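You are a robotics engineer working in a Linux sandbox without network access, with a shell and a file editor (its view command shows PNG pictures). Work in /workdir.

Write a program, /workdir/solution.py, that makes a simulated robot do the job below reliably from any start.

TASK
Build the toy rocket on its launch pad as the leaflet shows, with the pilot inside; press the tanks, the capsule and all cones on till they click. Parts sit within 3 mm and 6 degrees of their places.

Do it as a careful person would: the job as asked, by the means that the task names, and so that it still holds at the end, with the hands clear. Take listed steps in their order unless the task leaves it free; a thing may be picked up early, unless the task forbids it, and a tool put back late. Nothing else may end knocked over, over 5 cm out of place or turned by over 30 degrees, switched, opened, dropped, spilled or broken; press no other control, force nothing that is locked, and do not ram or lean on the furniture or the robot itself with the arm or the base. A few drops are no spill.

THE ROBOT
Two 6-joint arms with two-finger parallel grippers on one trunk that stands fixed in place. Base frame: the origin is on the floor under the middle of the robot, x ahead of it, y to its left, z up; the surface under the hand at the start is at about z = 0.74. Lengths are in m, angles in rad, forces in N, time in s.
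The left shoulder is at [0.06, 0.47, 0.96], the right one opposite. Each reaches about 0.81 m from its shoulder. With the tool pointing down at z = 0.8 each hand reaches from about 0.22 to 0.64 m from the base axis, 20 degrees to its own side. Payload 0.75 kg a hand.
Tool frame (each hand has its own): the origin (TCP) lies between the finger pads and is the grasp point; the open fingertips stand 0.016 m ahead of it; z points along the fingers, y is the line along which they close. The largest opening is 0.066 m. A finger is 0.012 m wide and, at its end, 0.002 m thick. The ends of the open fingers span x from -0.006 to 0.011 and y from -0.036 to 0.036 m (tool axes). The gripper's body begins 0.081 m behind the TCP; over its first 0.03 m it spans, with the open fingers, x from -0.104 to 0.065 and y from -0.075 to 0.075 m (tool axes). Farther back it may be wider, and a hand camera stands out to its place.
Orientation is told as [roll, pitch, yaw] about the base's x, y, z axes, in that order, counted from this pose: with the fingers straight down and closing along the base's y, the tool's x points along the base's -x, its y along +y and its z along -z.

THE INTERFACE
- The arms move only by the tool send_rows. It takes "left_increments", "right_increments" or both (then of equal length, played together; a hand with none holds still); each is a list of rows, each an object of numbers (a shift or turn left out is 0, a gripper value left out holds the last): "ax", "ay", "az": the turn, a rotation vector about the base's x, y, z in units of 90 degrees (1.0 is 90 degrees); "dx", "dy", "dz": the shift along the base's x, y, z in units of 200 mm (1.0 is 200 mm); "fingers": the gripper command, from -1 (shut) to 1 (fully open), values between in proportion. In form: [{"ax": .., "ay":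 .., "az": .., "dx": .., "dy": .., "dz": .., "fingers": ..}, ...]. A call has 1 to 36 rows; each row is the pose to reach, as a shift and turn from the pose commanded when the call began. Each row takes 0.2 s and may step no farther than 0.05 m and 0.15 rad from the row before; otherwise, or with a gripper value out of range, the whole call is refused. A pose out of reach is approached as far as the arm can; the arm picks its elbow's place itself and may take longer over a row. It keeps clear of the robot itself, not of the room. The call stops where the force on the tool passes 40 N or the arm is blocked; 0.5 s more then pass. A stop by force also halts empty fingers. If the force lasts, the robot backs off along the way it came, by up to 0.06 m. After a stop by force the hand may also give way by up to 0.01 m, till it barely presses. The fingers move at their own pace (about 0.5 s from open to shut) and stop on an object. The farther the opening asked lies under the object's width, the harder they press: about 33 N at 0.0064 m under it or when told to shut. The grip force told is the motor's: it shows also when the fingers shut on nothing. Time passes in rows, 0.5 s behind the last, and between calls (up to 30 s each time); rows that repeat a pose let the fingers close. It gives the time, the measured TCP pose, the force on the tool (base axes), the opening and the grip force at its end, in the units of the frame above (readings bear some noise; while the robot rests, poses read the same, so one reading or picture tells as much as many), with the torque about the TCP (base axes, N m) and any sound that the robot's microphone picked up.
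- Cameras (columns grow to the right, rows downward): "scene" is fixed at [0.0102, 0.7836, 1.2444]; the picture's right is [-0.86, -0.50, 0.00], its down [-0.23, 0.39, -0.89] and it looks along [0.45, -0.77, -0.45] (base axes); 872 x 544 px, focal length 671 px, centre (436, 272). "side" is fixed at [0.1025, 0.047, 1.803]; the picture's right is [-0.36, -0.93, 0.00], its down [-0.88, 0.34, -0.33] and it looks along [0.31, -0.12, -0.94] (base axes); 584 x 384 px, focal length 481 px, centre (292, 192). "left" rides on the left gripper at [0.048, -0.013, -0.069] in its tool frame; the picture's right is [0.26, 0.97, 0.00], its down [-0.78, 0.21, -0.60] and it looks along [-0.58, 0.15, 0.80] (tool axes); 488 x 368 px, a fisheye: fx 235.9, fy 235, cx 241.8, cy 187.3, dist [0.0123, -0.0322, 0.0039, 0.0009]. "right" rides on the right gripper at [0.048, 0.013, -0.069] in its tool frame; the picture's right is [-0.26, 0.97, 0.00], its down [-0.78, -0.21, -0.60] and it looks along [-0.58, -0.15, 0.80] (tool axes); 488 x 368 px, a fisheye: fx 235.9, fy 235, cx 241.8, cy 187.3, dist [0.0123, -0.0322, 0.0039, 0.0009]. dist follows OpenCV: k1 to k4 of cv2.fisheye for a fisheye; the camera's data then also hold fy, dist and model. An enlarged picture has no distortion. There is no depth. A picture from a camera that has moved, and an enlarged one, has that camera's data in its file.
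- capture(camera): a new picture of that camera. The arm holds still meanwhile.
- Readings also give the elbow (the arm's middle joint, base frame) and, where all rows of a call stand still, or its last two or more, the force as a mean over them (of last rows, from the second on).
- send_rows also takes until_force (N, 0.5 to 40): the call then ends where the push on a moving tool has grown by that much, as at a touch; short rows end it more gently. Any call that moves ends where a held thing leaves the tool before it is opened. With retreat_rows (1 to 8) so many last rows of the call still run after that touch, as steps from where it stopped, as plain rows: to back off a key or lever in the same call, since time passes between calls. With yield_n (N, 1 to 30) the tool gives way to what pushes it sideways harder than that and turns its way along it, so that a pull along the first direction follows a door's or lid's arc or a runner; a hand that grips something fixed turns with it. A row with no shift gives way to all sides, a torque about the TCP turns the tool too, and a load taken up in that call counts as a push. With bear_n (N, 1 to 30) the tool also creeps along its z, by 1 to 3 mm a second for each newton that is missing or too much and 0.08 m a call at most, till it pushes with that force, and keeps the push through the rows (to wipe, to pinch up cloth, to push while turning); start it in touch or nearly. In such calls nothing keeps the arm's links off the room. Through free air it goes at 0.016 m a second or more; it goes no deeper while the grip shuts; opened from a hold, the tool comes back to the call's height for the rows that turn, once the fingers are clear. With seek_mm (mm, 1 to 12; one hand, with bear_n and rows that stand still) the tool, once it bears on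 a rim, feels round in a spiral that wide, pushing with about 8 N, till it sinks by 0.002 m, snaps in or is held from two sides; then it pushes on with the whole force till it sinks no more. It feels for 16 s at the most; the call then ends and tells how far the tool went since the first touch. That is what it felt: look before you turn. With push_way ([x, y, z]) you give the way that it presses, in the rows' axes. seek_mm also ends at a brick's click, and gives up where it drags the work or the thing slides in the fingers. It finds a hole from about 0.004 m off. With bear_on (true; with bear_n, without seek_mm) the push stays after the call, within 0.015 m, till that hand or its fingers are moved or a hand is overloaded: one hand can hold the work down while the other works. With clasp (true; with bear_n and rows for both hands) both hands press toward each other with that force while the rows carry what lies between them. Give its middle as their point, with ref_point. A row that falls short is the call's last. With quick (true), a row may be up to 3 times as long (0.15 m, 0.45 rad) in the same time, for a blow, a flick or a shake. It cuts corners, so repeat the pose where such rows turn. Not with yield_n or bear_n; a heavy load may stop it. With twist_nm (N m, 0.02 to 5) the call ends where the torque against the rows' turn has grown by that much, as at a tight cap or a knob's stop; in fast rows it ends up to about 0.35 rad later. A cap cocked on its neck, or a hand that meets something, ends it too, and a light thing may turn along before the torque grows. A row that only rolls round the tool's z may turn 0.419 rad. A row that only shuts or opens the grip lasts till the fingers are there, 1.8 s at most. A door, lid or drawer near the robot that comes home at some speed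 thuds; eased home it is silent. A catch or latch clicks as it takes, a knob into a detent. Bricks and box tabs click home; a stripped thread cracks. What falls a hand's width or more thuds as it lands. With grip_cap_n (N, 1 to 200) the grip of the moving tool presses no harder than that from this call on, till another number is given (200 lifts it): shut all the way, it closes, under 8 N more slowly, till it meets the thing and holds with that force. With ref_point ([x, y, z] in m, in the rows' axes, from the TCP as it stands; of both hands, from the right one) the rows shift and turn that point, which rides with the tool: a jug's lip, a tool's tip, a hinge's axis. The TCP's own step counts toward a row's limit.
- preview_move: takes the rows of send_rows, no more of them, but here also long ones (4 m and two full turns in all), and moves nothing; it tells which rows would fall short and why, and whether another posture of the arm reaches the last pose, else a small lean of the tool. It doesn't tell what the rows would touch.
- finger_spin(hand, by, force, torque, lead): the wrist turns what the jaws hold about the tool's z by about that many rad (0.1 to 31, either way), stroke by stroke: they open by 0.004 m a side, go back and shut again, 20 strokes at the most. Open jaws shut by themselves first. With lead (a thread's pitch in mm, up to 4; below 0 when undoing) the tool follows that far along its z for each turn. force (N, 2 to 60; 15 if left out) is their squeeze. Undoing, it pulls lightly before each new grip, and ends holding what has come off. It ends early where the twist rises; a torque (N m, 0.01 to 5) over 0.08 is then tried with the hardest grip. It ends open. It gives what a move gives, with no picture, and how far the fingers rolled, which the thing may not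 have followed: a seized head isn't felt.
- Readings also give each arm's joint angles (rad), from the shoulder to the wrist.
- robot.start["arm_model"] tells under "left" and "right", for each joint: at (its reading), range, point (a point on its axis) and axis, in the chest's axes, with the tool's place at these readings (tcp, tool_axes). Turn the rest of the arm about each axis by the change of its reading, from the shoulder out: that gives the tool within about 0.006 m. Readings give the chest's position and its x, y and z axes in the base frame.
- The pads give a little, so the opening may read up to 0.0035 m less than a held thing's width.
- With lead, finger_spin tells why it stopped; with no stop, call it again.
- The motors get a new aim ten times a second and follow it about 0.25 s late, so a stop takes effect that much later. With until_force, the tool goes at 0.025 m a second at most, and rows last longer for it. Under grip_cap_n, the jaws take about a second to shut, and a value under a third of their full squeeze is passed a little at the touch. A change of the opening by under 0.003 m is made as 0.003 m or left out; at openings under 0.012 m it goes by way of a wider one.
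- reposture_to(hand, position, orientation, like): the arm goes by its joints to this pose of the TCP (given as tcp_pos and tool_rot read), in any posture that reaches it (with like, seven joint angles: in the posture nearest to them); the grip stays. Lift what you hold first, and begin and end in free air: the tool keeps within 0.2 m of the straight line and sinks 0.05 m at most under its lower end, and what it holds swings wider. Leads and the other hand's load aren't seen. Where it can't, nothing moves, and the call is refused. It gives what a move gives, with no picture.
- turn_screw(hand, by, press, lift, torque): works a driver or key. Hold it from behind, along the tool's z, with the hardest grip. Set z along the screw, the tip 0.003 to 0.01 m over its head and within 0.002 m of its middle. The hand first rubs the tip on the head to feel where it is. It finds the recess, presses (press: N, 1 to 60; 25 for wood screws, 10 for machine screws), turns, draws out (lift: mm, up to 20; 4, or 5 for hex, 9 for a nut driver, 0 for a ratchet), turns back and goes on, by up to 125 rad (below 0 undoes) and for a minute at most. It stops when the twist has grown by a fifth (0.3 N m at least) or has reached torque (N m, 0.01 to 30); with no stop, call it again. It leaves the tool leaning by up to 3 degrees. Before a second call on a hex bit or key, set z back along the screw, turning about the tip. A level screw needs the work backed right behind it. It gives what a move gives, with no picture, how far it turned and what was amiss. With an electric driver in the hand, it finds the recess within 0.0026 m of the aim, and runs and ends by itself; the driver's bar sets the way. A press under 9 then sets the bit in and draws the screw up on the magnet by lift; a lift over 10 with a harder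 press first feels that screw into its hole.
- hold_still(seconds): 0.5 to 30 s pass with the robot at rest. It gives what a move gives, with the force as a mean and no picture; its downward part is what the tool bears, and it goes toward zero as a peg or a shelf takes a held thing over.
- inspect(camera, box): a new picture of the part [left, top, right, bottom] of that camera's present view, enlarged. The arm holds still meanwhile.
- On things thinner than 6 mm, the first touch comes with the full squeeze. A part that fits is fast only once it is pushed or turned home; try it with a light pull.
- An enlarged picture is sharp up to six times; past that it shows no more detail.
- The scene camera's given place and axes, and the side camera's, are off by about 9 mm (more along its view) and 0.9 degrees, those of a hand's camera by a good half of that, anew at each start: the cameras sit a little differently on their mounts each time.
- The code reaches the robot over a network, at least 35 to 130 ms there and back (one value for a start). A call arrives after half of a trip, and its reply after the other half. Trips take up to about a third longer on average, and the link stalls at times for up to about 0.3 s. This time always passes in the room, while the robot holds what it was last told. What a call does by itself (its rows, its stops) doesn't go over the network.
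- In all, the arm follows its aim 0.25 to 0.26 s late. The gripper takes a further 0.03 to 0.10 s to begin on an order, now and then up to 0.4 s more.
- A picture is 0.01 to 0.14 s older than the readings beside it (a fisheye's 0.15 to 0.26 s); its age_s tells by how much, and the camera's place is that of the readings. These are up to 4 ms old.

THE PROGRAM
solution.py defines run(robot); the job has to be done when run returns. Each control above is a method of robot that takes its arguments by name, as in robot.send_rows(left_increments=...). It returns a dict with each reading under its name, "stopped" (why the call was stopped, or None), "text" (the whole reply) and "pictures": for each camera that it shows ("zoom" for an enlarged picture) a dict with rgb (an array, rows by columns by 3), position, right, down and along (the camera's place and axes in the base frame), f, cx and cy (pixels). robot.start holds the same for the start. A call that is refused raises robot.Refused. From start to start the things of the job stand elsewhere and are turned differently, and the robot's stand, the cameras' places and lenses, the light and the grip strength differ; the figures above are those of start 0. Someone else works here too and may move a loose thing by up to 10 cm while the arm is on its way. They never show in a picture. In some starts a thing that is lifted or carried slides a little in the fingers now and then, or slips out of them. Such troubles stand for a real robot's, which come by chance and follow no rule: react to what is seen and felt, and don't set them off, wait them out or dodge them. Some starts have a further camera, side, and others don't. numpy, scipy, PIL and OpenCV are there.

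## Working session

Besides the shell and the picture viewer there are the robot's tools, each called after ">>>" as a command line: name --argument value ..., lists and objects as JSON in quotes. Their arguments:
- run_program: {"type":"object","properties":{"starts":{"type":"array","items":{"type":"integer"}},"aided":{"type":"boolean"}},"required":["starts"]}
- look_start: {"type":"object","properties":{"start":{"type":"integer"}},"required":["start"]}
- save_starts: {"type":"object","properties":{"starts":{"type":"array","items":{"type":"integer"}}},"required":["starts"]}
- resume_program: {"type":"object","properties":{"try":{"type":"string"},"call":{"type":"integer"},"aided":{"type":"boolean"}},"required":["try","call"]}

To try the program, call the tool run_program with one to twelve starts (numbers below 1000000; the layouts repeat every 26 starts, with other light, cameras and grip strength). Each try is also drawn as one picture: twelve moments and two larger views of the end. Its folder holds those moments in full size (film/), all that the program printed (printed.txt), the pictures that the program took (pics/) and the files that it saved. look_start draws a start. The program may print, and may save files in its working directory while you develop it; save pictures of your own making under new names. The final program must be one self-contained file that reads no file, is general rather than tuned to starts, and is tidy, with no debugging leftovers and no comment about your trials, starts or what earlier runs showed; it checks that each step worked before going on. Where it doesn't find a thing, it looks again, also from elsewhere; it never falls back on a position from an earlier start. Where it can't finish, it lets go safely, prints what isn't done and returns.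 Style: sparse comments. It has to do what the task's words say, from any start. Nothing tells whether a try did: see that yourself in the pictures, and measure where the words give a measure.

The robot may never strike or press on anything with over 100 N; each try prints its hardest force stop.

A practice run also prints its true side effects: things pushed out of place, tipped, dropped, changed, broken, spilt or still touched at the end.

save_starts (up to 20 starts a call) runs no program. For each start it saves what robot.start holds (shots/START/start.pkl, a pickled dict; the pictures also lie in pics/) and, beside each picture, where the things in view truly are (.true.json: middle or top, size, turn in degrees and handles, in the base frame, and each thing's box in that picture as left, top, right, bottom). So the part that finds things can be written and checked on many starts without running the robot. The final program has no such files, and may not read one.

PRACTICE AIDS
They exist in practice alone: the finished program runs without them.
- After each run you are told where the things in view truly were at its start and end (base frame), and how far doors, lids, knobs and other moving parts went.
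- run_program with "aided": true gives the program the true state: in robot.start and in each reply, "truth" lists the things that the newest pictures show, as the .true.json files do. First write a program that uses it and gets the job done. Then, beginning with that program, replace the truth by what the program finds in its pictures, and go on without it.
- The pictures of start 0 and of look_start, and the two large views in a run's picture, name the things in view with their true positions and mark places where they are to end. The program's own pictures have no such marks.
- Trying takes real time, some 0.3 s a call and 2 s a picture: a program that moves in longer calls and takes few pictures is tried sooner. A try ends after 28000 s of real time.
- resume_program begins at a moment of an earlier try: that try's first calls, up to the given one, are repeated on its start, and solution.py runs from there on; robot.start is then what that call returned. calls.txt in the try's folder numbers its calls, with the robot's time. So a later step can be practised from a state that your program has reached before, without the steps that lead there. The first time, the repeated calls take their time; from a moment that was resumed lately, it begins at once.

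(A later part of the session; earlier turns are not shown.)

```bash
cd /workdir; ls runs/047_start3 runs/047_start3/film | head -50; cat runs/047_start3/printed.txt | tail -30 | cut -c1-200; for s in 7 9 2 10; do echo "=== $s"; grep -E "DROPPED|Trouble|STUDY|==|^   \[|heard" runs/047_start$s/log.txt | cut -c1-200 | tail -32; done
```

```text
runs/047_start3:
calls.txt
ck_109.pkl
ck_137.pkl
ck_186.pkl
ck_222.pkl
ck_247.pkl
ck_280.pkl
ck_310.pkl
ck_339.pkl
ck_34.pkl
ck_364.pkl
ck_420.pkl
ck_45.pkl
ck_477.pkl
ck_517.pkl
ck_608.pkl
ck_79.pkl
film
film.png
lag.txt
log.txt
ov
pics
printed.txt
solution.py

runs/047_start3/film:
00_0s.png
01_46s.png
02_116s.png
03_175s.png
04_243s.png
05_399s.png
06_500s.png
07_701s.png
08_1004s.png
09_1241s.png
10_1453s.png
11_1666s.png
14 built; 13 troubles; ["DROPPED ['cone', 0.45669760740872767, 0] 9 [0.43, -0.0989, 0.9235]", "DROPPED ['adapter', 0.26983230920244905, 0] 8 [0.3907, 0.1955, 0.9588]", "DROPPED ['capsule', 0.512070285
  File "/workdir/src/h_job.py", line 724, in persist
    raise Trouble(last)
vis.Trouble: no capsule is in sight

=== 7
== booster call 346 cpu 106 wall 975 mem 255
== yoke call 373 cpu 116 wall 1061 mem 284
   [396 send_rows] heard: snap
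== cone call 402 cpu 124 wall 1145 mem 293
   [425 send_rows] heard: snap
== cone call 431 cpu 135 wall 1229 mem 293
DROPPED ['oxygen', 0.8045182442784489, 0] 21 [0.4287, -0.0082, 0.9608]
Trouble: the left arm let go for practice.
     STUDY oxygen [ 0.437 -0.016  0.887] 0 ['0.71', '0.72', '0.69']
   [488 send_rows] heard: snap
== oxygen call 494 cpu 249 wall 1797 mem 324
   [507 send_rows] heard: thud
DROPPED ['adapter', 0.16641005990344862, 0] 3 [0.5524, 0.2683, 0.9507]
Trouble: the left arm let go for practice.
     STUDY adapter [0.553 0.265 0.764] 11 ['0.66', '0.70', '0.62']
   [554 send_rows] heard: snap
== adapter call 560 cpu 369 wall 2411 mem 324
   [578 send_rows] heard: snap
== capsule call 584 cpu 380 wall 2530 mem 324
   [591 send_rows] heard: thud
DROPPED ['pilot', 0.4453314616491606, 0] 10 [0.5134, 0.0692, 1.0097]
Trouble: the left arm let go for practice.
   [592 send_rows] heard: thud
Trouble: no pilot is in sight.
Trouble: no pilot is in sight.
Trouble: no pilot is in sight.
Trouble: no pilot is in sight.
Trouble: no pilot is in sight.
Trouble: no pilot is in sight.
Trouble: no pilot is in sight.
    raise Trouble(last)
vis.Trouble: no pilot is in sight
=== 9
== explored call 34 cpu 35 wall 211 mem 251
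== pad call 47 cpu 38 wall 257 mem 257
== bell call 72 cpu 41 wall 309 mem 257
== tail call 100 cpu 47 wall 365 mem 257
== fin call 128 cpu 52 wall 422 mem 257
== fin call 155 cpu 58 wall 477 mem 257
== fin call 193 cpu 67 wall 591 mem 257
== fin call 217 cpu 74 wall 660 mem 257
   [244 send_rows] heard: snap
== fuel call 250 cpu 81 wall 729 mem 257
== booster call 278 cpu 93 wall 811 mem 257
== booster call 305 cpu 103 wall 879 mem 257
== yoke call 334 cpu 120 wall 976 mem 305
Trouble: the fingers did not close on the cone.
   [348 send_rows] heard: thud
DROPPED ['cone', 0.4848932718142922, 0] 10 [0.4211, -0.0779, 0.9215]
Trouble: the right arm let go for practice.
   [349 send_rows] heard: thud
   [389 send_rows] heard: snap
== cone call 395 cpu 148 wall 1156 mem 305
Trouble: no cone is in sight.
Trouble: no cone is in sight.
Trouble: no cone is in sight.
Trouble: no cone is in sight.
Trouble: no cone is in sight.
Trouble: no cone is in sight.
Trouble: no cone is in sight.
Trouble: no cone is in sight.
    raise Trouble(last)
vis.Trouble: no cone is in sight
=== 2
== explored call 34 cpu 36 wall 221 mem 255
== pad call 56 cpu 39 wall 288 mem 255
== bell call 85 cpu 43 wall 343 mem 255
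== tail call 117 cpu 50 wall 409 mem 255
== fin call 141 cpu 54 wall 460 mem 255
== fin call 171 cpu 60 wall 525 mem 255
== fin call 249 cpu 80 wall 776 mem 255
== fin call 274 cpu 86 wall 838 mem 255
   [298 send_rows] heard: snap
== fuel call 304 cpu 92 wall 901 mem 255
== booster call 332 cpu 99 wall 963 mem 255
== booster call 359 cpu 107 wall 1024 mem 262
== yoke call 382 cpu 115 wall 1099 mem 284
   [401 send_rows] heard: snap
== cone call 407 cpu 124 wall 1180 mem 294
   [430 send_rows] heard: snap
== cone call 436 cpu 138 wall 1306 mem 313
   [450 send_rows] heard: thud
DROPPED ['oxygen', 0.24599383627038146, 0] 6 [0.5135, 0.2965, 0.9518]
Trouble: the left arm let go for practice.
   [451 send_rows] heard: thud
Trouble: no oxygen is in sight.
Trouble: no oxygen is in sight.
Trouble: no oxygen is in sight.
Trouble: no oxygen is in sight.
Trouble: no oxygen is in sight.
Trouble: no oxygen is in sight.
Trouble: no oxygen is in sight.
    raise Trouble(last)
vis.Trouble: no oxygen is in sight
=== 10
== fin call 276 cpu 90 wall 861 mem 263
== fin call 307 cpu 98 wall 932 mem 263
   [335 send_rows] heard: snap
== fuel call 341 cpu 104 wall 1002 mem 263
== booster call 373 cpu 113 wall 1082 mem 263
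== booster call 398 cpu 122 wall 1153 mem 263
== yoke call 430 cpu 133 wall 1259 mem 287
   [454 send_rows] heard: snap
== cone call 460 cpu 144 wall 1367 mem 309
   [491 send_rows] heard: snap
== cone call 497 cpu 161 wall 1517 mem 320
   [513 send_rows] heard: thud
DROPPED ['oxygen', 0.5434131613663218, 0] 15 [0.4781, 0.1001, 0.9553]
Trouble: the left arm let go for practice.
     STUDY oxygen [0.509 0.142 0.766] 0 ['0.71', '0.70', '0.67']
   [559 send_rows] heard: snap
== oxygen call 565 cpu 301 wall 2189 mem 328
   [578 send_rows] heard: thud
DROPPED ['adapter', 0.797840875073449, 0] 19 [0.4149, -0.0121, 0.9596]
Trouble: the left arm let go for practice.
   [579 send_rows] heard: thud
     STUDY adapter [0.577 0.594 0.731] 139 ['0.13', '0.56', '0.32']
Trouble: no adapter is in sight.
Trouble: no adapter is in sight.
Trouble: no adapter is in sight.
Trouble: no adapter is in sight.
Trouble: no adapter is in sight.
Trouble: no adapter is in sight.
     STUDY adapter [0.549 0.566 0.762] 118 ['0.12', '0.21', '0.28']
Trouble: no adapter is in sight.
    raise Trouble(last)
vis.Trouble: no adapter is in sight
```

```bash
cd /workdir; cat src/h_job.py
```

```text
# ---------------------------------------------------------------- the job

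STATION = np.array([0.39, -0.02])
BENCH_HEIGHT, STAND_HEIGHT, TABLE_LENGTH = 0.125, 0.14, 1.02
TABLE_VIEWS = ((-0.10, 0.10, 0.95, 15, -20), (-0.14, 0.32, 0.99, 5, 0), (-0.02, 0.38, 0.98, 15, -65),
               (-0.06, 0.22, 0.98, 10, 45))


class Part:
    def __init__(self, kind, T, side=None):
        self.kind, self.shape, self.T, self.side = kind, kind.shape, T, side
        self.arm = self.by = self.taken = self.hold = self.gripped = self.bound = self.seat = None
        self.snaps, self.misses, self.lost, self.grasps, self.awkward = 0, 0, 0, [], False

    def clicked(self):
        return self.arm.snaps > self.snaps

    def middle(self):
        return apply(self.T, self.shape.middle)

    def doubt(self, shift, tilt):
        return spread(self.T, shift, tilt, 0.01 if self.kind.round else tilt)


class Job:
    def __init__(self, robot):
        self.arms = {side: Arm(robot, side) for side in ("left", "right")}
        self.floor, self.wall = np.full(Survey.SIZE, TABLE), -np.inf
        self.pad, self.origin, self.free = None, None, None
        self.loose, self.fixtures, self.built, self.backdrop = [], [], [], {}
        self.veers = {arm: itertools.cycle((0.0, 0.3, -0.3)) for arm in self.arms.values()}

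    # ---- the scene

    def rocket(self):
        return Shape(Placed(SHAPES["pad"], np.eye(4)), *(Placed(kind.shape, T) for kind, T in self.built))

    def bodies(self, without=None):
        parts = [(p.shape, p.T) for p in self.loose if p is not without and p.hold is None]
        return parts + ([] if self.pad is None or without is self.pad else [(self.rocket(), self.pad.T)])

    def terrain(self, without=None):
        return Terrain(self.floor, self.wall, self.bodies(without) + self.fixtures)

    def ground(self):
        """The height at which loose things rest, all over the table and on the pad."""
        on_pad = Terrain(self.floor, self.wall, [(SHAPES["pad"], self.pad.T)]).height > self.floor + MM
        return TABLE + 0.004 + 0.012 * on_pad

    def vacant(self, kind):
        """The seats for this kind that are not filled yet."""
        filled = [T for k, T in self.built if k is kind]
        return [seat for seat in dict(STEPS)[kind.name] if all(norm(gap(seat, T)[:3]) > MM for T in filled)]

    def near(self, T, without=None):
        return [(shape, S) for shape, S in self.bodies(without) if norm(gap(S, T)[:2]) < 0.13]

    def over(self, arm, goal, part=None):
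        """Two poses that lead the hand and what it holds over everything to above the goal."""
        here = arm.tool()
        hang = 0.02
        if part is not None and part.hold is not None:
            hang = max(hang, *(T[2, 3] - corners(part.shape, T @ part.hold)[:, 2].min() for T in (here, goal)))
        z = self.terrain().highest(here[:3, 3], goal[:3, 3], 0.11) + hang + 0.04
        return [shifted(T, max(z - T[2, 3], 0.0) * UP) for T in (here, goal)]

    def load(self, arm):
        return next((p for p in self.loose if p.hold is not None and p.arm is arm), None)

    def empty(self):
        return [arm for arm in self.arms.values() if self.load(arm) is None]

    def park(self, arm):
        home, load = pointing([0.3, 0.33 * arm.sign, 1.03], 10 * DEG, 0), self.load(arm)
        if norm(gap(home, arm.tool())[:3]) > 0.05:
            arm.move(*self.over(arm, home, load), home, width=None if load else OPEN)
        if arm.adrift:
            arm.reset(arm.joints(home))

    def other(self, arm):
        return self.arms["left" if arm.side == "right" else "right"]

    def use(self, arm):
        """This arm, with the other one out of its way."""
        self.park(self.other(arm))
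        return arm

    # ---- finding things

    def tour(self, arm, middle, veer=0.0):
        """Pictures of this arm's half of the table, and enlarged ones of the pad where it shows."""
        views, zooms = [], []
        for x, y, z, tilt, yaw in TABLE_VIEWS:
            T = pointing([middle[0] + x, middle[1] + y * arm.sign, z], tilt * DEG, yaw * DEG * arm.sign + veer)
            arm.move(*self.over(arm, T), width=OPEN)
            self.glance(arm, views, zooms)
        return views, zooms

    def glance(self, arm, views, zooms):
        views.append(arm.look())
        guess = spot_pad(views[-1])
        if guess is not None and not self.built:
            zooms.append((arm.look(corners(SHAPES["pad"], guess), 15), guess))
        return guess

    def explore(self):
        """Looks over the table with both hands and calibrates the arms on the pad."""
        views, zooms = {}, []
        for arm in self.arms.values():
            arm.reset(arm.joints(pointing([0.3, 0.33 * arm.sign, 1.03], 10 * DEG, 0)))
        for arm in self.arms.values():
            views[arm], guess = [], None
            for x, y in ((0.36, 0.14), (0.42, 0.05), (0.3, 0.05)):
                arm.move(pointing([x, y * arm.sign, 1.02], 8 * DEG, -10 * DEG * arm.sign), width=OPEN)
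                arm.gain = arm.gain * balance(arm.look())
                guess = self.glance(arm, views[arm], zooms)
                if guess is not None:
                    break
            if guess is None:
                raise Trouble("the launch pad is not in sight")
            more = self.tour(arm, guess[:3, 3])
            views[arm] += more[0]
            zooms += more[1]
            self.park(arm)
            find_fingers(arm, views[arm])
        self.sight_pad(zooms)
        for arm in views:
            views[arm] = [arm.placed(view) for view in views[arm]]
        self.map_floor(Survey(sum(views.values(), [])))
        for arm in views:
            self.search(arm, views[arm], [kind for kind in KINDS.values() if kind.side == arm.side])
        self.fixtures = [(HOLDER, p.T) for p in self.loose if p.kind.name == "fin"]
        if len(self.loose) == sum(len(seats) for _, seats in STEPS):
            self.backdrop = {arm: self.blank(views[arm][-len(TABLE_VIEWS):], KINDS.values()) for arm in views}

    def sight_pad(self, zooms):
        fits = [(view, turned_pad(view.arm.placed(view), guess)) for view, guess in zooms]
        fits = [(view, ways) for view, ways in fits if max(f.score for f in ways) > 0.55 and ways[0].count > 120]
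        if len({view.arm for view, _ in fits}) < 2:
            raise Trouble("the launch pad does not show clearly")

        def like(ways, T):
            return max(ways, key=lambda f: abs(f.T[:3, 0] @ T[:3, 0]))

        T = max((f.T for f in max(fits, key=lambda v: v[1][0].score * v[1][0].count)[1]),
                key=lambda T: sum(like(ways, T).score for _, ways in fits))
        sightings = [(view, like(ways, T)) for view, ways in fits]
        for _, found in sightings:
            found.T = found.T @ spun(np.pi * (found.T[:3, 0] @ T[:3, 0] < 0))
        T, misses = calibrate(list(self.arms.values()), T, sightings)
        print("     misses", (misses * 1e3).round(1))  # dbg
        if np.mean(misses < 0.004) < 0.6:
            raise Trouble("the views of the launch pad do not agree")
        self.pad, self.origin = Part(KINDS["pad"], T), T[:3, 3]

    def map_floor(self, survey):
        """Marks the boards, their pegs, the leaflet and the furniture, and where the table is bare."""
        wood, grey = (survey.tinted(colour, TABLE + 0.005) for colour in (WOOD, WHITE))
        boards = cv2.morphologyEx((wood > 0.5).astype(np.uint8), cv2.MORPH_OPEN, disc(0.006))
        boards = cv2.morphologyEx(boards, cv2.MORPH_CLOSE, disc(0.024)) > 0
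        X, Y, _ = np.moveaxis(Survey.grid(0.0), -1, 0)
        x, y = X - self.origin[0], Y - self.origin[1]
        notch = find_notch(grey, (np.abs(x - 0.12) < 0.15) & (np.abs(y - 0.43) < 0.12))
        bench = BENCH_HEIGHT * ((X > notch[0] - 0.006) & (Y > notch[1] - 0.003))
        leaflet = np.clip(2 * (x - 0.115), 0, 0.26) * (np.abs(y) < 0.25)
        pegs = boards * (0.006 + 0.006 * (grey > 0.75))
        self.floor = TABLE + np.maximum.reduce([pegs, leaflet, bench, STAND_HEIGHT * (X < 0.17)])
        self.wall = notch[1] - TABLE_LENGTH
        self.free = (self.floor <= TABLE) & ((grey > 0.4) | (np.hypot(x, y) < 0.1))

    def blank(self, views, kinds):
        """Takes the colours of these kinds out of the views wherever known things show them."""
        colours = [kind.colour for kind in kinds]
        for view in views:
            view.colours[..., colours] *= ~covered(view, self.bodies())[..., colours]
        return views

    def candidates(self, arm, survey, kind, count, region, again):
        """Scored poses for so many parts of a kind; on a second look also for parts that have fallen."""
        def score(T, views):
            doubt, others = Part(kind, T).doubt(0.005, 0.12), self.near(T) if again else ()
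            fits = [fit(view, kind.shape, T, doubt, others, (5, 4, 3)) for view in views]
            return sum(f.score * f.count for f in fits) / (sum(f.count for f in fits) + 10)

        def novelty(T):
            return score(T, survey.views) - max(score(T, self.backdrop.get(arm, ())) - 0.3, 0)

        ground = self.ground()
        poses = survey.find(kind.shape, kind.colour, kind.stances, ground, region, count + 3)
        if again:
            seeds = poses + survey.find(kind.shape, kind.colour, kind.fallen, ground, region, count + 9)
            seeds = sorted(seeds, key=novelty)[-count - 3:]
            poses += [tumbled(survey.views, self.near(T), kind.shape, T, ground).T for T in seeds]
            poses += [self.pad.T @ seat for seat in self.vacant(kind)]
            print("     fallen", [(round(score(T, survey.views), 2), round(novelty(T), 2), apply(T, kind.shape.middle).round(3).tolist(), round(lean(T) / DEG)) for T in sorted(poses, key=novelty)[:-5:-1]])  # dbg
        return [(novelty(T) - 0.04 * (lean(T) > 2 * DEG), T) for T in poses]

    def search(self, arm, views, kinds, again=False):
        """Finds the parts of these kinds that are not known, and shares the likely spots out among them."""
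        self.loose = [p for p in self.loose if not p.lost]
        kinds = [k for k in kinds for _ in range(len(self.vacant(k)) - sum(p.kind is k for p in self.loose))]
        survey, grid = Survey(self.blank(views, kinds) if again else views), Survey.grid(0.0)
        x, y, _ = np.moveaxis(grid - self.origin, -1, 0)
        region = (np.abs(x + 0.04) < 0.25) & (np.abs(y * arm.sign - 0.29) < 0.27 + 0.06 * again)
        region &= (self.floor < TABLE + 0.1) & (grid[..., 1] > self.wall) & ((x < 0.11) | (np.abs(y) > 0.12))
        for part, radius in [(self.pad, 0.075 * (not again))] + [(p, 0.02) for p in self.loose]:
            region &= np.linalg.norm((grid - part.middle())[..., :2], axis=-1) > radius
        hits = [(score, Part(kind, T, arm.side)) for kind in dict.fromkeys(kinds)
                for score, T in self.candidates(arm, survey, kind, kinds.count(kind), region, again)]
        spots, found = [], []
        for score, part in sorted(hits, key=lambda h: -h[0]):
            spot = next((s for at, s in spots if norm((at - part.middle())[:2]) < 0.025), None)
            if spot is None:
                spots.append((part.middle(), spot := {}))
            spot.setdefault(part.kind, (score, part))
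        table = np.reshape([spot.get(kind, [0])[0] for kind in kinds for _, spot in spots], (len(kinds), len(spots)))
        for i, j in zip(*linear_sum_assignment(-table ** 2)):
            if table[i, j] > 0.45:
                part = spots[j][1][kinds[i]][1]
                fits = [Fit(part.shape, part.T, sights(views), part.T, part.doubt(0.005, tilt), (5, 4, 3))
                        for tilt in (0.005, 0.12)]
                part.T = max(fits, key=lambda f: f.score - 0.03 * (lean(f.T) > 2 * DEG)).T
                found.append(part)
        self.loose += found
        return found

    def study(self, arm, part):
        """Settles from close looks on several sides how a part lies that has fallen or was moved."""
        shape, middle, others, views = part.shape, part.middle(), self.near(part.T, part), []
        part.lost = True
        for side in (-0.8, 0, 0.8):
            way = heading(middle - arm.chain.shoulder) + side
            path = self.over(arm, pointing(middle - 0.06 * level(way), 20 * DEG, way))
            if effort(arm, path[-1], 0, self.terrain(), hand_points(OPEN)) < 30:
                arm.move(*path, width=OPEN)
                views.append(arm.look(middle + np.r_[np.eye(3), -np.eye(3)] * (shape.radius + 0.008)))

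        def judged(T):
            fits = [locate(view, shape, T, 0.012, Part(part.kind, T).doubt(0.01, 0.05), others) for view in views]
            print(f"       guess {lean(T)/DEG:.0f} {apply(T, shape.middle).round(3)}", [f"{f.score:.2f}/{f.count:.0f}" for f in fits], round(sum(f.count * (f.score - 0.4) for f in fits)))  # dbg
            return sum(f.count * (f.score - 0.4) for f in fits), fits

        guesses = [part.T] + [tumbled([view], others, shape, part.T, self.ground(), (28, 14)).T for view in views]
        guesses += [turned(T, np.pi * T[:3, 0], shape.middle) for T in guesses if part.kind.name != "fin"]
        if views:
            fits = max(map(judged, guesses), key=lambda option: option[0])[1]
            part.T, part.lost = fits[0].T, np.mean([f.score for f in fits]) < 0.48
            print("     STUDY", part.kind.name, part.middle().round(3), round(lean(part.T) / DEG), [f"{f.score:.2f}" for f in fits])  # dbg

    def known(self, kind):
        """The parts of this kind, after another look over the table if one has got lost or none is known."""
        first = self.arms[kind.side]
        for arm in (first, self.other(first), None):
            parts = [p for p in self.loose if p.kind is kind]
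            if parts and not any(p.lost for p in parts):
                return parts
            if arm is not None:
                kinds = [k for k in KINDS.values() if k is kind or k.side == arm.side]
                views = self.tour(self.use(arm), self.origin, next(self.veers[arm]))[0]
                for part in self.search(arm, views, kinds, True):
                    self.study(arm, part)
        raise Trouble(f"no {kind.name} is in sight")

    def sight(self, arm, part, reach):
        """Looks closely at a part that rests within reach of its known place."""
        shape = self.rocket() if part is self.pad else part.shape
        around = corners(shape, part.T)
        view = arm.look(np.vstack([around + d for d in np.r_[np.eye(3), -np.eye(3)] * reach]))
        others = self.near(part.T, part) + [self.other(arm).hand()]
        still = spread(part.T, reach / 2, 0.01, 0.01 if part.kind.round else 5 * reach)
        found = locate(view, shape, part.T, reach, still, others)
        if found.score < 0.7:
            turns = ([0.3 * level(a) for a in np.arange(6) * np.pi / 3] if part.kind.round
                     else [a * UP for a in (-0.35, -0.17, 0.17, 0.35)])
            guesses = [part.T] + [turned(part.T, turn, shape.middle) for turn in turns if reach > 0.005]
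< truncated lines 278-466 >
...             moved = locate(view, rocket, pad.T, 0.018, pad.doubt(0.012, 0.02), before)
                base = moved if moved.score > base.score - 0.02 * unsure else base
            pad.T = pad.T if hidden else base.T
        print(f"       {held.score:.2f} {base.score:.2f} {(gap(inv(pad.T @ place) @ part.T, np.eye(4))*U6).round(1)} {arm.force}")  # dbg
        pad.lost = base.score < 0.35 and not hidden
        part.lost = (part.lost + 1) * (held.score < 0.35)
        if part.lost or pad.lost:
            raise Trouble(f"the {part.kind.name} and the rocket do not show as they should")
        part.hold = inv(arm.tool()) @ part.T
        return inv(pad.T @ place) @ part.T

    def line_up(self, arm, part, place, first):
        """Brings the held part just over its seat; after repeated misses it aims a little to one side or another."""
        kind = part.kind
        aside = 0.008 * unit(place[:3, 3] * [1, 1, 0]) * (kind.name == "booster")
        stages = [raised(shifted(place, aside), kind.entry + 0.016)]
        over_top = self.rocket().corners[:, 2].max() - stages[0][2, 3]
        if first and over_top > 0:
            stages.insert(0, raised(stages[0], over_top + 0.02))
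        for k, stage in enumerate(stages):
            goal = self.pad.T @ stage @ inv(part.hold)
            arm.settle(goal, self.over(arm, goal, part) if first and not k else ())
            self.compare(arm, part, place, True)
        place = place @ pose(None, 0.0009 * level(2.4 * part.misses) * (part.misses > 1))
        for attempt in range(8):
            arm.settle(self.pad.T @ raised(place, kind.entry + 0.005) @ inv(part.hold))
            miss = self.compare(arm, part, place)
            if norm(miss[:2, 3]) < 0.0006 + 0.00015 * attempt and norm(rvec(miss[:3, :3])) < (1 + 0.3 * attempt) * DEG:
                break
        return miss[2, 3]

    def lower(self, arm, part, place, height, goal):
        """Lowers the held part to under the goal height, working it past whatever it catches on."""
        down = -self.pad.T[:3, 2]
        for attempt in range(3):
            if attempt:
                print("     wiggle")  # dbg
                arm.wiggle(apply(part.T, part.kind.grip), down)
            else:
                arm.sink((height - max(goal - 0.004, -0.001)) * down)
            height = self.compare(arm, part, place, attempt > 0)[2, 3]
            if height < goal or part.clicked():
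                break
        return height

    def press(self, arm, part):
        """Pushes the held part down ever harder till it clicks."""
        touch, point, down = arm.q + arm.lag, part.T[:3, 3], -self.pad.T[:3, 2]
        for force in (10, 16, 22, 27, 31):
            if part.clicked():
                break
            arm.push(touch, point, force * down)
            print(f"     push {force} {arm.force}")  # dbg
        arm.play([(arm.aim + arm.q) / 2, arm.q, arm.q])

    def put_on(self, arm, part, place):
        kind = part.kind
        part.bound = place = place @ spun(best_seat(arm, kind, self.pad.T @ place, part.hold, self.terrain())[1])
        for attempt in range(3):
            height = self.line_up(arm, part, place, not attempt)
            print("     enter")  # dbg
            height = self.lower(arm, part, place, height, kind.entry - 0.003)
            if height < kind.entry - 0.003:
                print("     down")  # dbg
                height = self.lower(arm, part, place, height, kind.drop)
            if height < max(kind.drop + 0.002, kind.entry - (0.006 if attempt else 0.02)):
                break
            arm.rise(max(kind.entry + 0.012 - height, 0.01))
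            part.misses += 1
        else:
            raise Trouble(f"the {kind.name} does not go in")
        part.seat = place
        if kind.click:
            self.press(arm, part)
        if kind.click and not part.clicked():
            arm.wiggle(part.T[:3, 3], -self.pad.T[:3, 2])
            self.press(arm, part)
        self.let_go(arm, part)

    def check(self, arm, part):
        """Looks, if need be from several sides, how far above its seat a part that was let go has come to rest."""
        rocket, pad, place = self.rocket(), self.pad, part.seat
        for side in (0, 0.6, -0.6):
            way = heading(pad.T[:3, 3] - arm.chain.shoulder) + side
            top = apply(pad.T @ place, part.kind.top * UP)
            spot = pointing(top - 0.045 * level(way), 30 * DEG, way)
            spot[2, 3] = z = max(top[2], self.terrain().highest(top, spot[:3, 3] - 0.05 * level(way), 0.06)) + 0.04
            arm.move(shifted(arm.tool(), max(z + 0.02 - arm.tool()[2, 3], 0) * UP), spot)
            view = arm.look(self.around(part, place), 15)
            base = locate(view, rocket, pad.T, 0.008, pad.doubt(0.008, 0.02), [(part.shape, pad.T @ place)])
            if base.score < 0.35:
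                continue
            pad.T, T = base.T, base.T @ place
            sliding = spread(T, 0.0003, 0.012, 0.008 if part.kind.round else 0.05)
            sliding[:3, :3] -= 0.999 * np.outer(T[:3, 2], T[:3, 2]) * sliding[0, 0]
            found = max((fit(view, part.shape, raised(T, z), sliding, [(rocket, base.T)], (10, 5, 3))
                         for z in np.arange(0, part.kind.entry + 0.001, 0.004)), key=lambda f: f.score)
            print(f"     check {(gap(inv(T)@found.T,np.eye(4))*U6).round(1)} {base.score:.2f} {found.score:.2f}")  # dbg
            if found.score > 0.35:
                part.T = found.T
                return (inv(T) @ found.T)[2, 3]
        if base.score < 0.35:
            pad.lost = True
            raise Trouble("the rocket is not where it was")
        part.seat, part.lost = None, True
        raise Trouble(f"the {part.kind.name} is not on the rocket")

    def facing(self, arm, T):
        """The angle by which the x axis of a pose on the pad points past this arm's shoulder."""
        return abs(wrap(heading(arm.chain.shoulder - self.pad.T[:3, 3]) - heading(T[:3, 0])))

    def handiest(self, arm, seats):
        return min(seats, key=lambda seat: self.facing(arm, self.pad.T @ seat))

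    def present(self, arm, kind, seats, best, leeway):
        """Turns the pad, if need be, till one of these seats, or better two, face the arm within its reach."""
        grasps = [kind.grasp(30 * DEG, way) for way in kind.ways]
        poses = [p.T for p in self.loose if p.kind is kind]
        firsts = [min((strain(arm, T @ G, self.wall) for T in poses), default=0) for G in grasps]

        def putting(place):
            costs = [strain(arm, raised(place @ spun(yaw), kind.entry) @ G, self.wall) + first - min(firsts)
                     for G, first in zip(grasps, firsts) for yaw in kind.yaws]
            askew = abs(self.facing(arm, place) - best) / leeway
            return min(costs) + 2 * askew ** 2 + 100 * (askew > 1)

        def cost(turn):
            first, *rest = sorted(putting(self.pad.T @ spun(turn) @ seat) for seat in seats)
            return first + sum(min(second, 6) for second in rest[:1]) + 6 * (turn != 0) + 0.05 * abs(turn)

        turns = [0.0] + [sign * a * DEG for a in range(12, 181, 6) for sign in (-1, 1)]
        print(f"     present {cost(0.0):.1f} {min(map(cost, turns)):.1f} {min(turns, key=cost)/DEG:.0f}")  # dbg
        self.move_pad(self.pad.T @ spun(min(turns, key=cost)), 2 * np.pi)

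    def prepare(self, arm, kind, seats):
        """Turns the pad for the fin that this arm is to put on, or for the boosters while the tail can be gripped."""
        if kind.name == "fin":
            self.present(arm, kind, seats, 0.0, 60 * DEG)
        if kind.name == "fuel":
            self.present(self.arms["right"], KINDS["yoke"], dict(STEPS)["yoke"], 90 * DEG, 40 * DEG)

    def spare_hold(self, part):
        """The side that is to take a part, and the hold if it has fallen and is best taken for the other hand."""
        if lean(part.T) < 25 * DEG:
            return part.side, None
        kind, terrain, options = part.kind, self.terrain(part), []
        for side, arm in self.arms.items():
            usual = min(taking(arm, kind, part.T, G, terrain, part.grasps) for _, row in kind.grasps() for G in row)
            cost, by, _ = best_spare(arm, kind, SPARE_HOLDS.get(kind.name, [kind]), part.T, terrain, part.grasps)
            print(f"     spare {side} {cost:.1f} {by.width} usual {usual:.1f} {part.T[:3].round(3).tolist()}")  # dbg
            change = 3 * (side != part.side)
            options += [(usual + change, side, None), (cost + change + 5, side, by)]
        return cheapest(options)[0][1:]

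    def pick(self, kind, seats):
        """Takes up the handiest part of this kind, with the pad turned to suit the arm that is to put it on."""
        def plan(part):
            arm = self.arms[part.side]
            place = self.pad.T @ self.handiest(arm, seats)
            return best_grasp(arm, kind, part.T, place, self.terrain(part), part.grasps)

        def spare_plan():
            return best_spare(arm, kind, [spare], part.T, self.terrain(part), part.grasps)[2]

        def in_the_way(part):
            return norm((part.middle() - self.pad.T[:3, 3])[:2]) < 0.075

        part = min(self.known(kind), key=lambda p: 0 if in_the_way(p) else plan(p)[0] + 30 * lean(p.T))
        part.side, spare = self.spare_hold(part)
        arm, take_first = self.arms[part.side], in_the_way(part)
        putter = self.other(arm) if spare else arm
        if not take_first:
            self.prepare(putter, kind, seats)
        self.take(self.use(arm), part, spare or kind, spare_plan if spare else lambda: plan(part)[1])
        part.awkward = spare is not None
        arm.rise(0.035)
        if take_first:
            self.prepare(putter, kind, seats)
        return part

    def fetch(self, kind):
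        """Takes a part of this kind, unless one is in the hand, and puts it on the handiest free seat."""
        seats = self.vacant(kind)
        part = self.held() or self.pick(kind, seats)
        if part.awkward:
            self.hand_over(part, self.handiest(self.other(part.arm), seats))
        self.put_on(self.use(part.arm), part, self.handiest(part.arm, seats))
        return part

    def add(self, kind):
        part = next((p for p in self.loose if p.seat is not None), None) or self.fetch(kind)
        height, place = self.check(part.arm, part), part.seat
        part.seat = None
        if not (part.clicked() if kind.click else height < 0.004):
            raise Trouble(f"the {kind.name} is not home")
        self.loose.remove(part)
        self.built.append((kind, place))

    # ---- trouble

    def held(self):
        return next((p for p in self.loose if p.hold is not None), None)

    def find_pad(self, arm):
        """Looks for the pad from above, wherever it has got to."""
        rocket, pad = self.rocket(), self.pad
        for x, y in ((-0.12, 0.06), (-0.06, 0.14), (-0.14, -0.02)):
            spot = pointing([pad.T[0, 3] + x, pad.T[1, 3] + y * arm.sign, 1.0], 15 * DEG, -35 * DEG * arm.sign)
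            arm.move(*self.over(arm, spot))
            guess = spot_pad(arm.look())
            if guess is None:
                continue
            guess = upright(guess[:3, 3], heading(pad.T[:3, 0]))
            view = arm.look(corners(rocket, guess), 25)
            guesses = [guess @ spun(a * DEG) for a in range(-90, 90, 15)]
            found = max((locate(view, rocket, T, 0.02, spread(T, 0.02, 0.03, 0.15), (), 1) for T in guesses),
                        key=lambda f: f.score)
            print(f"     pad found {found.score:.2f} {(gap(found.T, pad.T)*U6).round()}")  # dbg
            if found.score > 0.45:
                pad.T, pad.lost = found.T, False
                return
        raise Trouble("the launch pad is not in sight")

    def recover(self):
        """Gets the hands clear and finds out what they still hold."""
        part = self.held()
        if self.pad is not None and self.pad.hold is not None:
            self.pad.T, self.pad.lost = self.pad.arm.tool() @ self.pad.hold, True
            self.pad.arm.grip(min(OPEN, self.pad.by.width + 0.014))
            self.pad.hold = None
        if part is not None and (part.seat is not None or part.kind.click and part.clicked()):
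            part.seat = part.bound
            self.let_go(part.arm, part)
        elif part is not None:
            part.arm.grip(0.0)
            if part.arm.width < 0.001:
                part.hold, part.lost = None, True
                part.arm.grip(part.by.opening)
        for arm in self.arms.values():
            if arm.tool()[2, 3] < 1.0:
                arm.move(self.over(arm, arm.tool(), self.load(arm))[0])
            if arm.adrift:
                arm.reset(arm.aim)
        if self.pad is not None and self.pad.lost:
            self.find_pad(self.use(min(self.empty(), key=lambda arm: norm(gap(arm.tool(), self.pad.T)[:2]))))
        if self.held() is not None and (part.lost > 1 or part.awkward):
            self.set_down(part)

    def persist(self, step, *arguments):
        """Does a step, and does it again after trouble or after a fit or plan that has no solution."""
        for attempt in range(8):
            try:
                if attempt:
                    self.recover()
                return step(*arguments)
            except (Trouble, ValueError, IndexError) as trouble:
                print(f"Trouble: {trouble}.")
                last = trouble
        raise Trouble(last)

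    def set_down(self, part):
        """Puts a held part on a bare spot of the table, the way it was taken."""
        arm = self.use(part.arm)
        room = cv2.erode((self.free & (self.terrain().height <= TABLE + 0.001)).astype(np.uint8), disc(0.045)) > 0
        spots = Survey.grid(TABLE)[room]
        spot = spots[np.linalg.norm(spots[:, :2] - [0.38, 0.2 * arm.sign], axis=1).argmin()]
        part.T = shifted(resting(part.shape, (part.taken @ part.hold)[:3, :3]), spot + 0.002 * UP)
        goal = part.T @ inv(part.hold)
        arm.settle(goal, self.over(arm, goal, part))
        self.let_go(arm, part)

    def leave(self):
        """Lets go of what is still held and takes both hands away."""
        if self.held() is not None:
            self.set_down(self.held())
        for arm in self.arms.values():
            self.park(arm)


def run(robot):
    job, undone = Job(robot), []
    try:
        job.persist(job.explore)
        job.persist(job.move_pad, job.station(), np.pi)
        for name, seats in STEPS:
            for _ in seats:
                job.persist(job.add, KINDS[name])
    except Trouble as trouble:
        missing = [name for name, _ in STEPS if job.vacant(KINDS[name])]
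        undone.append(f"{trouble}; still to go on: {', '.join(missing)}")
    try:
        job.persist(job.leave)
    except Trouble as trouble:
        undone.append(f"the hands may not be clear, as {trouble}")
    print("Not done: " + "; ".join(undone) + "." if undone else "The rocket is built.")
```

View /workdir/runs/047_start3/film.png

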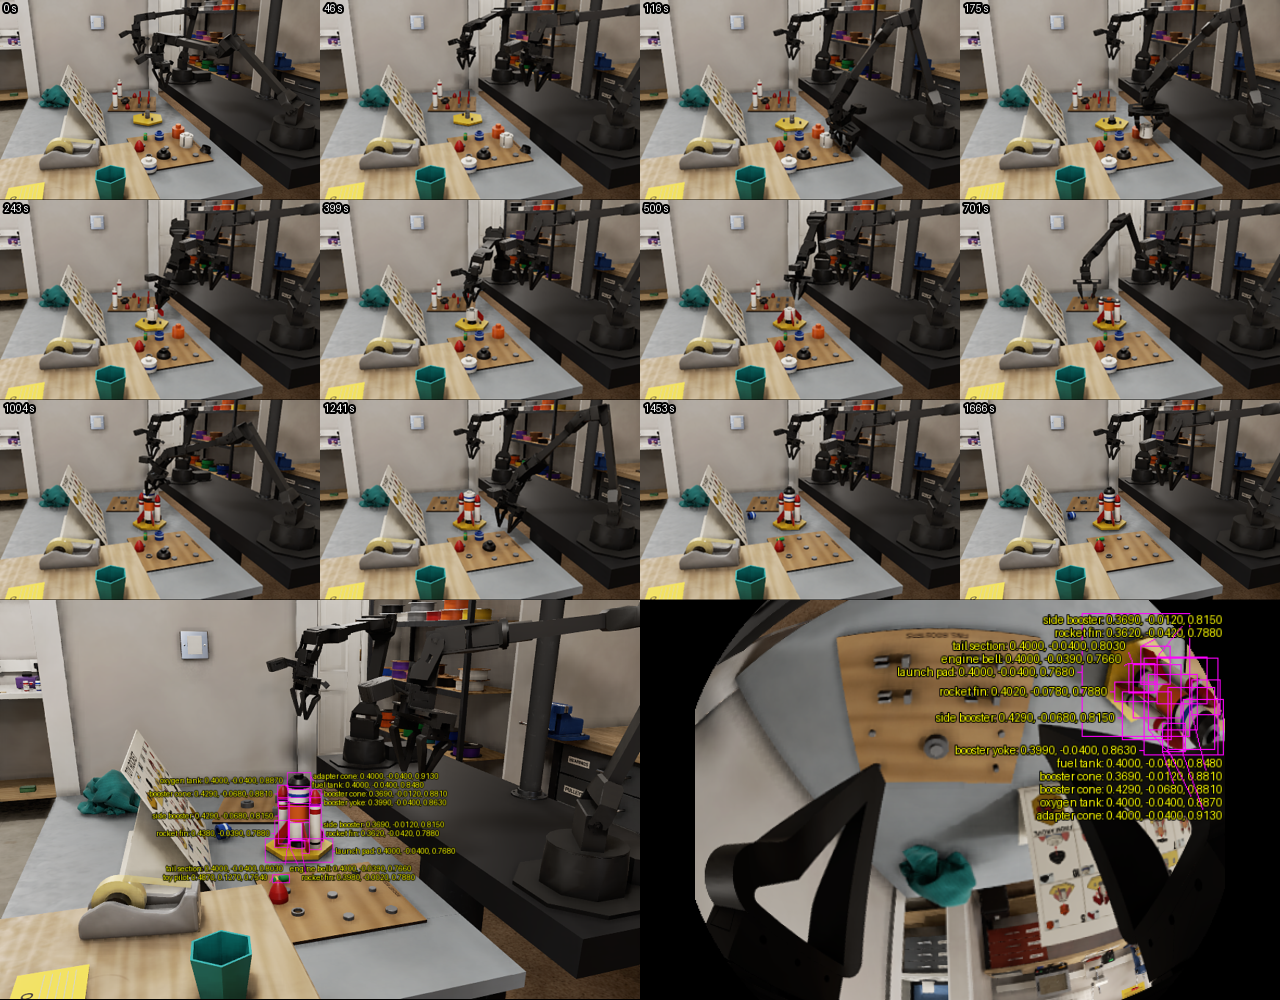

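```bash
cd /workdir; sed -n 274,470p src/h_job.py
```

```text
        if found.score < 0.7:
            turns = ([0.3 * level(a) for a in np.arange(6) * np.pi / 3] if part.kind.round
                     else [a * UP for a in (-0.35, -0.17, 0.17, 0.35)])
            guesses = [part.T] + [turned(part.T, turn, shape.middle) for turn in turns if reach > 0.005]
            other = max((locate(view, shape, T, reach, part.doubt(reach, 0.15), others, 1) for T in guesses),
                        key=lambda f: f.score)
            found = other if other.score > found.score + 0.04 else found
        sunk = part.T[2, 3] - found.T[2, 3]
        if abs(sunk) > 0.006:
            other = locate(view, shape, shifted(found.T, sunk * UP), 0.003, still, others, 1)
            found = max(found, other, key=lambda f: f.score - 5 * abs(part.T[2, 3] - f.T[2, 3]))
        print(f"     sight {part.kind.name} {found.score:.2f} {(gap(found.T, part.T)*U6).round(1)}")  # dbg
        if found.score < 0.55 and reach > 0.01 and part.hold is None and part is not self.pad:
            fallen = tumbled([view], others, shape, found.T, self.ground(), (28, 14))
            if fallen.score > max(0.6, found.score + 0.15):
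                part.T, part.lost = fallen.T, 0
                raise Trouble(f"the {part.kind.name} lies otherwise than it seemed")
        if found.score < (0.45 if reach > 0.01 else 0.33):
            part.lost += 1
            raise Trouble(f"the {part.kind.name} is not where it was")
        part.T, part.lost = found.T, 0

    # ---- taking

    def straddle(self, arm, part, by, grasp):
        """Brings the open fingers round a part. Where they may catch, they line up over it and then sink gently."""
        def miss(short):
            return apply(inv(shifted(by.reach(part.T, grasp), short)) @ arm.tool(), FINGERTIP) - FINGERTIP

        def stop(short):
            for _ in range(4):
                arm.settle(shifted(by.reach(part.T, grasp), short))
                self.sight(arm, part, 0.004)
                print('     miss', (miss(short) * 1e3).round(1), np.any(short))  # dbg
                if np.abs(miss(short)).max() < 0.0018:
                    break

        snug = by.width > OPEN - 0.02 and by.top > by.grip[2] + 0.01
        if snug or lean(part.T) > 25 * DEG or part.grasps[1:] and part is not self.pad:
            closing = (part.T @ grasp)[:3, 1]
            rest = 0.03 * unit(UP - closing[2] * closing)
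            stop(rest)
            arm.sink(-rest)
            self.sight(arm, part, 0.004)
            print('     sunk', (miss(0) * 1e3).round(1))  # dbg
            if unit(rest) @ arm.tool()[:3, :3] @ miss(0) > 0.007 or snug and np.abs(miss(0)).max() > 0.007:
                raise Trouble(f"the fingers do not get round the {by.name}")
            if snug or np.abs(miss(0)).max() < 0.0018:
                return
        stop(0)

    def take(self, arm, part, by, plan):
        """Grips a part by a hold. plan() gives the grasp for the part's present pose."""
        grasp = plan()
        for attempt in range(4):
            above = shifted(part.T @ grasp, (by.over + 0.025) * UP)
            far = norm(gap(above, arm.tool()) * [1, 1, 0, 0.05, 0.05, 0.05]) > 0.02
            arm.settle(above, self.over(arm, above) if far else (), width=by.opening)
            self.sight(arm, part, 0.008 if attempt else 0.025)
            grasp = grasp if attempt else plan()
            miss = gap(shifted(part.T @ grasp, (by.over + 0.025) * UP), arm.tool())
            if norm(miss[:3]) < 0.005 and norm(miss[3:]) < 5 * DEG:
                break
        part.grasps.append(grasp)
        self.straddle(arm, part, by, grasp)
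        taken = arm.tool()
        arm.grip(0.0)
        print(f"     width {arm.width*1e3:.1f} of {by.width*1e3:.0f}")  # dbg
        if abs(arm.width + 0.0015 - by.width) > min(0.005, by.width / 2):
            arm.grip(by.opening)
            raise Trouble(f"the fingers did not close on the {by.name}")
        hold = inv(taken) @ part.T
        part.hold = part.gripped = shifted(hold, [0, -apply(hold, by.grip)[1], 0])
        part.arm, part.by, part.taken, part.snaps = arm, by, taken, arm.snaps

    def let_go(self, arm, part):
        """Eases off, opens the fingers and draws them up."""
        arm.play([arm.q + 0.5 * arm.lag])
        arm.grip(min(OPEN, part.by.width + 0.014))
        part.hold = None
        arm.rise(part.by.over + 0.022)

    def hand_over(self, part, place):
        """Holds a part out to the other hand, which takes it in the way it goes on."""
        giver, taker, opening = self.use(part.arm), self.other(part.arm), part.by.opening
        part.T = giver.tool() @ part.hold
        self.sight(giver, part, 0.008)
        part.hold = inv(giver.tool()) @ part.T
        self.park(giver)
        grasp, way = best_meeting(giver, taker, part, self.pad.T @ place, self.terrain())
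        giver.play(way)
        part.T = giver.tool() @ part.hold
        waiting = shifted(part.T @ grasp, (part.kind.over + 0.07) * UP)
        try:
            taker.move(*self.over(taker, waiting), waiting)
            self.take(taker, part, part.kind, lambda: grasp)
            part.awkward = False
            giver.grip(opening)
        except Trouble:
            taker.rise(0.07)
            raise
        finally:
            giver.play(way[::-1])

    # ---- the pad

    def station(self):
        """The bare spot where both arms can work best, with the pegs across the right arm's way."""
        room = self.free & (self.terrain(self.pad).height <= TABLE + 0.001)
        room = cv2.erode(room.astype(np.uint8), disc(0.084)) > 0
        room[Survey.index(self.pad.T[:3, 3])] = True
        spots = Survey.grid(TABLE)[room]
        spot = spots[np.linalg.norm(spots[:, :2] - STATION, axis=1).argmin()]
        return upright(spot, heading(self.arms["right"].chain.shoulder - spot) + np.pi / 2)

    def plan_move(self, way, turn):
        """The arm, hold, grasp and path that take the pad easiest and farthest by this way and turn."""
        pad, whole, terrain, options = self.pad, self.terrain(), self.terrain(self.pad), []
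        kinds = [TAIL_ON_PAD] if self.built else [KINDS["pad"], ROUND_POST]
        for arm, kind in itertools.product(self.empty(), kinds):
            points = hand_points(kind.opening)
            grasps = [kind.grasp(tilt * DEG, w) for tilt in range(10, 55, 8) for w in kind.ways]
            firsts = [effort(arm, pad.T @ grasp, 0.04, whole, points) + 6 * (kind is ROUND_POST) for grasp in grasps]
            for k in np.argsort(firsts)[:24]:
                for s, t in itertools.product((1, 0.5) if norm(way) > 0.04 else (1,), (1, 0.5, 0.25, 0)):
                    if t == 0 and norm(way) < 0.04:
                        continue
                    path = [shifted(pad.T, f * s * way) @ spun(f * t * turn) for f in np.arange(1, 7) / 6]
                    cost = max(effort(arm, T @ grasps[k], 0.04, terrain, points) for T in path[1::2])
                    left = 60 * (1 - s) * norm(way) + 3 * (1 - t) * abs(turn) + 3 * (s * t < 1)
                    options.append((firsts[k] + cost + left, arm, kind, grasps[k], path))
        print(f"     move {min(o[0] for o in options):.1f} {way.round(3)} {turn/DEG:.0f} {min(options, key=lambda o: o[0])[2].width:.3f}")  # dbg
        return min(options, key=lambda o: o[0])[1:]

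    def move_pad(self, goal, period):
        """Brings the pad to a pose, by as many grips of its post or of the tail as that takes."""
        pad = self.pad
        for _ in range(8):
            way = (goal[:3, 3] - pad.T[:3, 3]) * [1, 1, 0]
            turn = wrap(heading(goal[:3, 0]) - heading(pad.T[:3, 0]), period)
            if norm(way) < (0.03 if self.built else 0.02) and abs(turn) < 9 * DEG:
                return
            arm, by, grasp, path = self.plan_move(way, turn)
            self.take(self.use(arm), pad, by, lambda: grasp)
            lift = self.terrain(pad).highest(pad.T[:3, 3], path[-1][:3, 3], 0.075) - TABLE + 0.035
            lift = 0.006 if self.built else min(lift, 0.07)
            carried = [shifted(T, lift * UP) @ inv(pad.hold) for T in (pad.T, *path)]
            if not self.built:
                arm.rise(lift - 0.01)
            arm.move(*carried, shifted(carried[-1], -(lift + 0.004) * UP))
            pad.T = arm.tool() @ pad.hold
            pad.T = upright([*pad.T[:2, 3], path[-1][2, 3]], heading(pad.T[:3, 0]))
            self.let_go(arm, pad)
            self.sight(arm, pad, 0.02)
        raise Trouble("the launch pad does not get to its place")

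    # ---- putting on

    def around(self, part, place):
        """Points that span a part on its seat and what lies under it."""
        return apply(self.pad.T @ place, np.vstack([part.shape.corners, np.array(square(35, -25)) * MM]))

    def slide(self, view, part, held, behind, unsure):
        """The fit of a held part that allows for its having slid or turned in the fingers, if clearly better."""
        loose, tool = part.doubt(0.006, 0.15), part.arm.tool()
        across = unit(np.cross(tool[:3, 1], UP))
        guesses = [shifted(part.T, (x * across - z * UP) * MM) for x in (-5, 0, 5) for z in range(0, 17, 4)]
        if held.score < 0.55:
            axes = [tool[:3, 1]] + [part.T[:3, 2]] * (not part.kind.round)
            guesses += [turned(part.T, a * axis, part.by.grip) for axis in axes for a in (-0.3, -0.15, 0.15, 0.3)]
        slid = bettered(view, part.shape, held, guesses, loose, behind) if unsure else held
        slid = max(slid, locate(view, part.shape, slid.T, 0.008, loose, behind), key=lambda f: f.score)
        if slid.score < held.score + 0.03:
            return held
        part.gripped = inv(tool) @ slid.T
        return slid

    def compare(self, arm, part, place, unsure=False):
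        """Fits the held part and the rocket in one picture; gives the part's pose in the frame of its seat."""
        rocket, pad = self.rocket(), self.pad
        part.T = arm.tool() @ part.hold
        view = arm.look(np.vstack([corners(part.shape, part.T), self.around(part, place)]), 15)
        for first in (True, False):
            behind = [(rocket, pad.T)]
            held = fit(view, part.shape, arm.tool() @ part.gripped, part.doubt(0.002, 0.02), behind, (6, 3), part.T)
            if first:
                held = self.slide(view, part, held, behind, unsure)
            part.T = held.T
            before = [(part.shape, part.T)]
            base = fit(view, rocket, pad.T, pad.doubt(0.003, 0.015), before, (24, 12, 6, 3) if first else (6, 3))
            hidden = base.count < 25 and (inv(pad.T @ place) @ part.T)[2, 3] > part.kind.entry + 0.025
            if first and not hidden and (unsure or base.score < 0.5):
                moved = locate(view, rocket, pad.T, 0.018, pad.doubt(0.012, 0.02), before)
                base = moved if moved.score > base.score - 0.02 * unsure else base
            pad.T = pad.T if hidden else base.T
        print(f"       {held.score:.2f} {base.score:.2f} {(gap(inv(pad.T @ place) @ part.T, np.eye(4))*U6).round(1)} {arm.force}")  # dbg
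        pad.lost = base.score < 0.35 and not hidden
```

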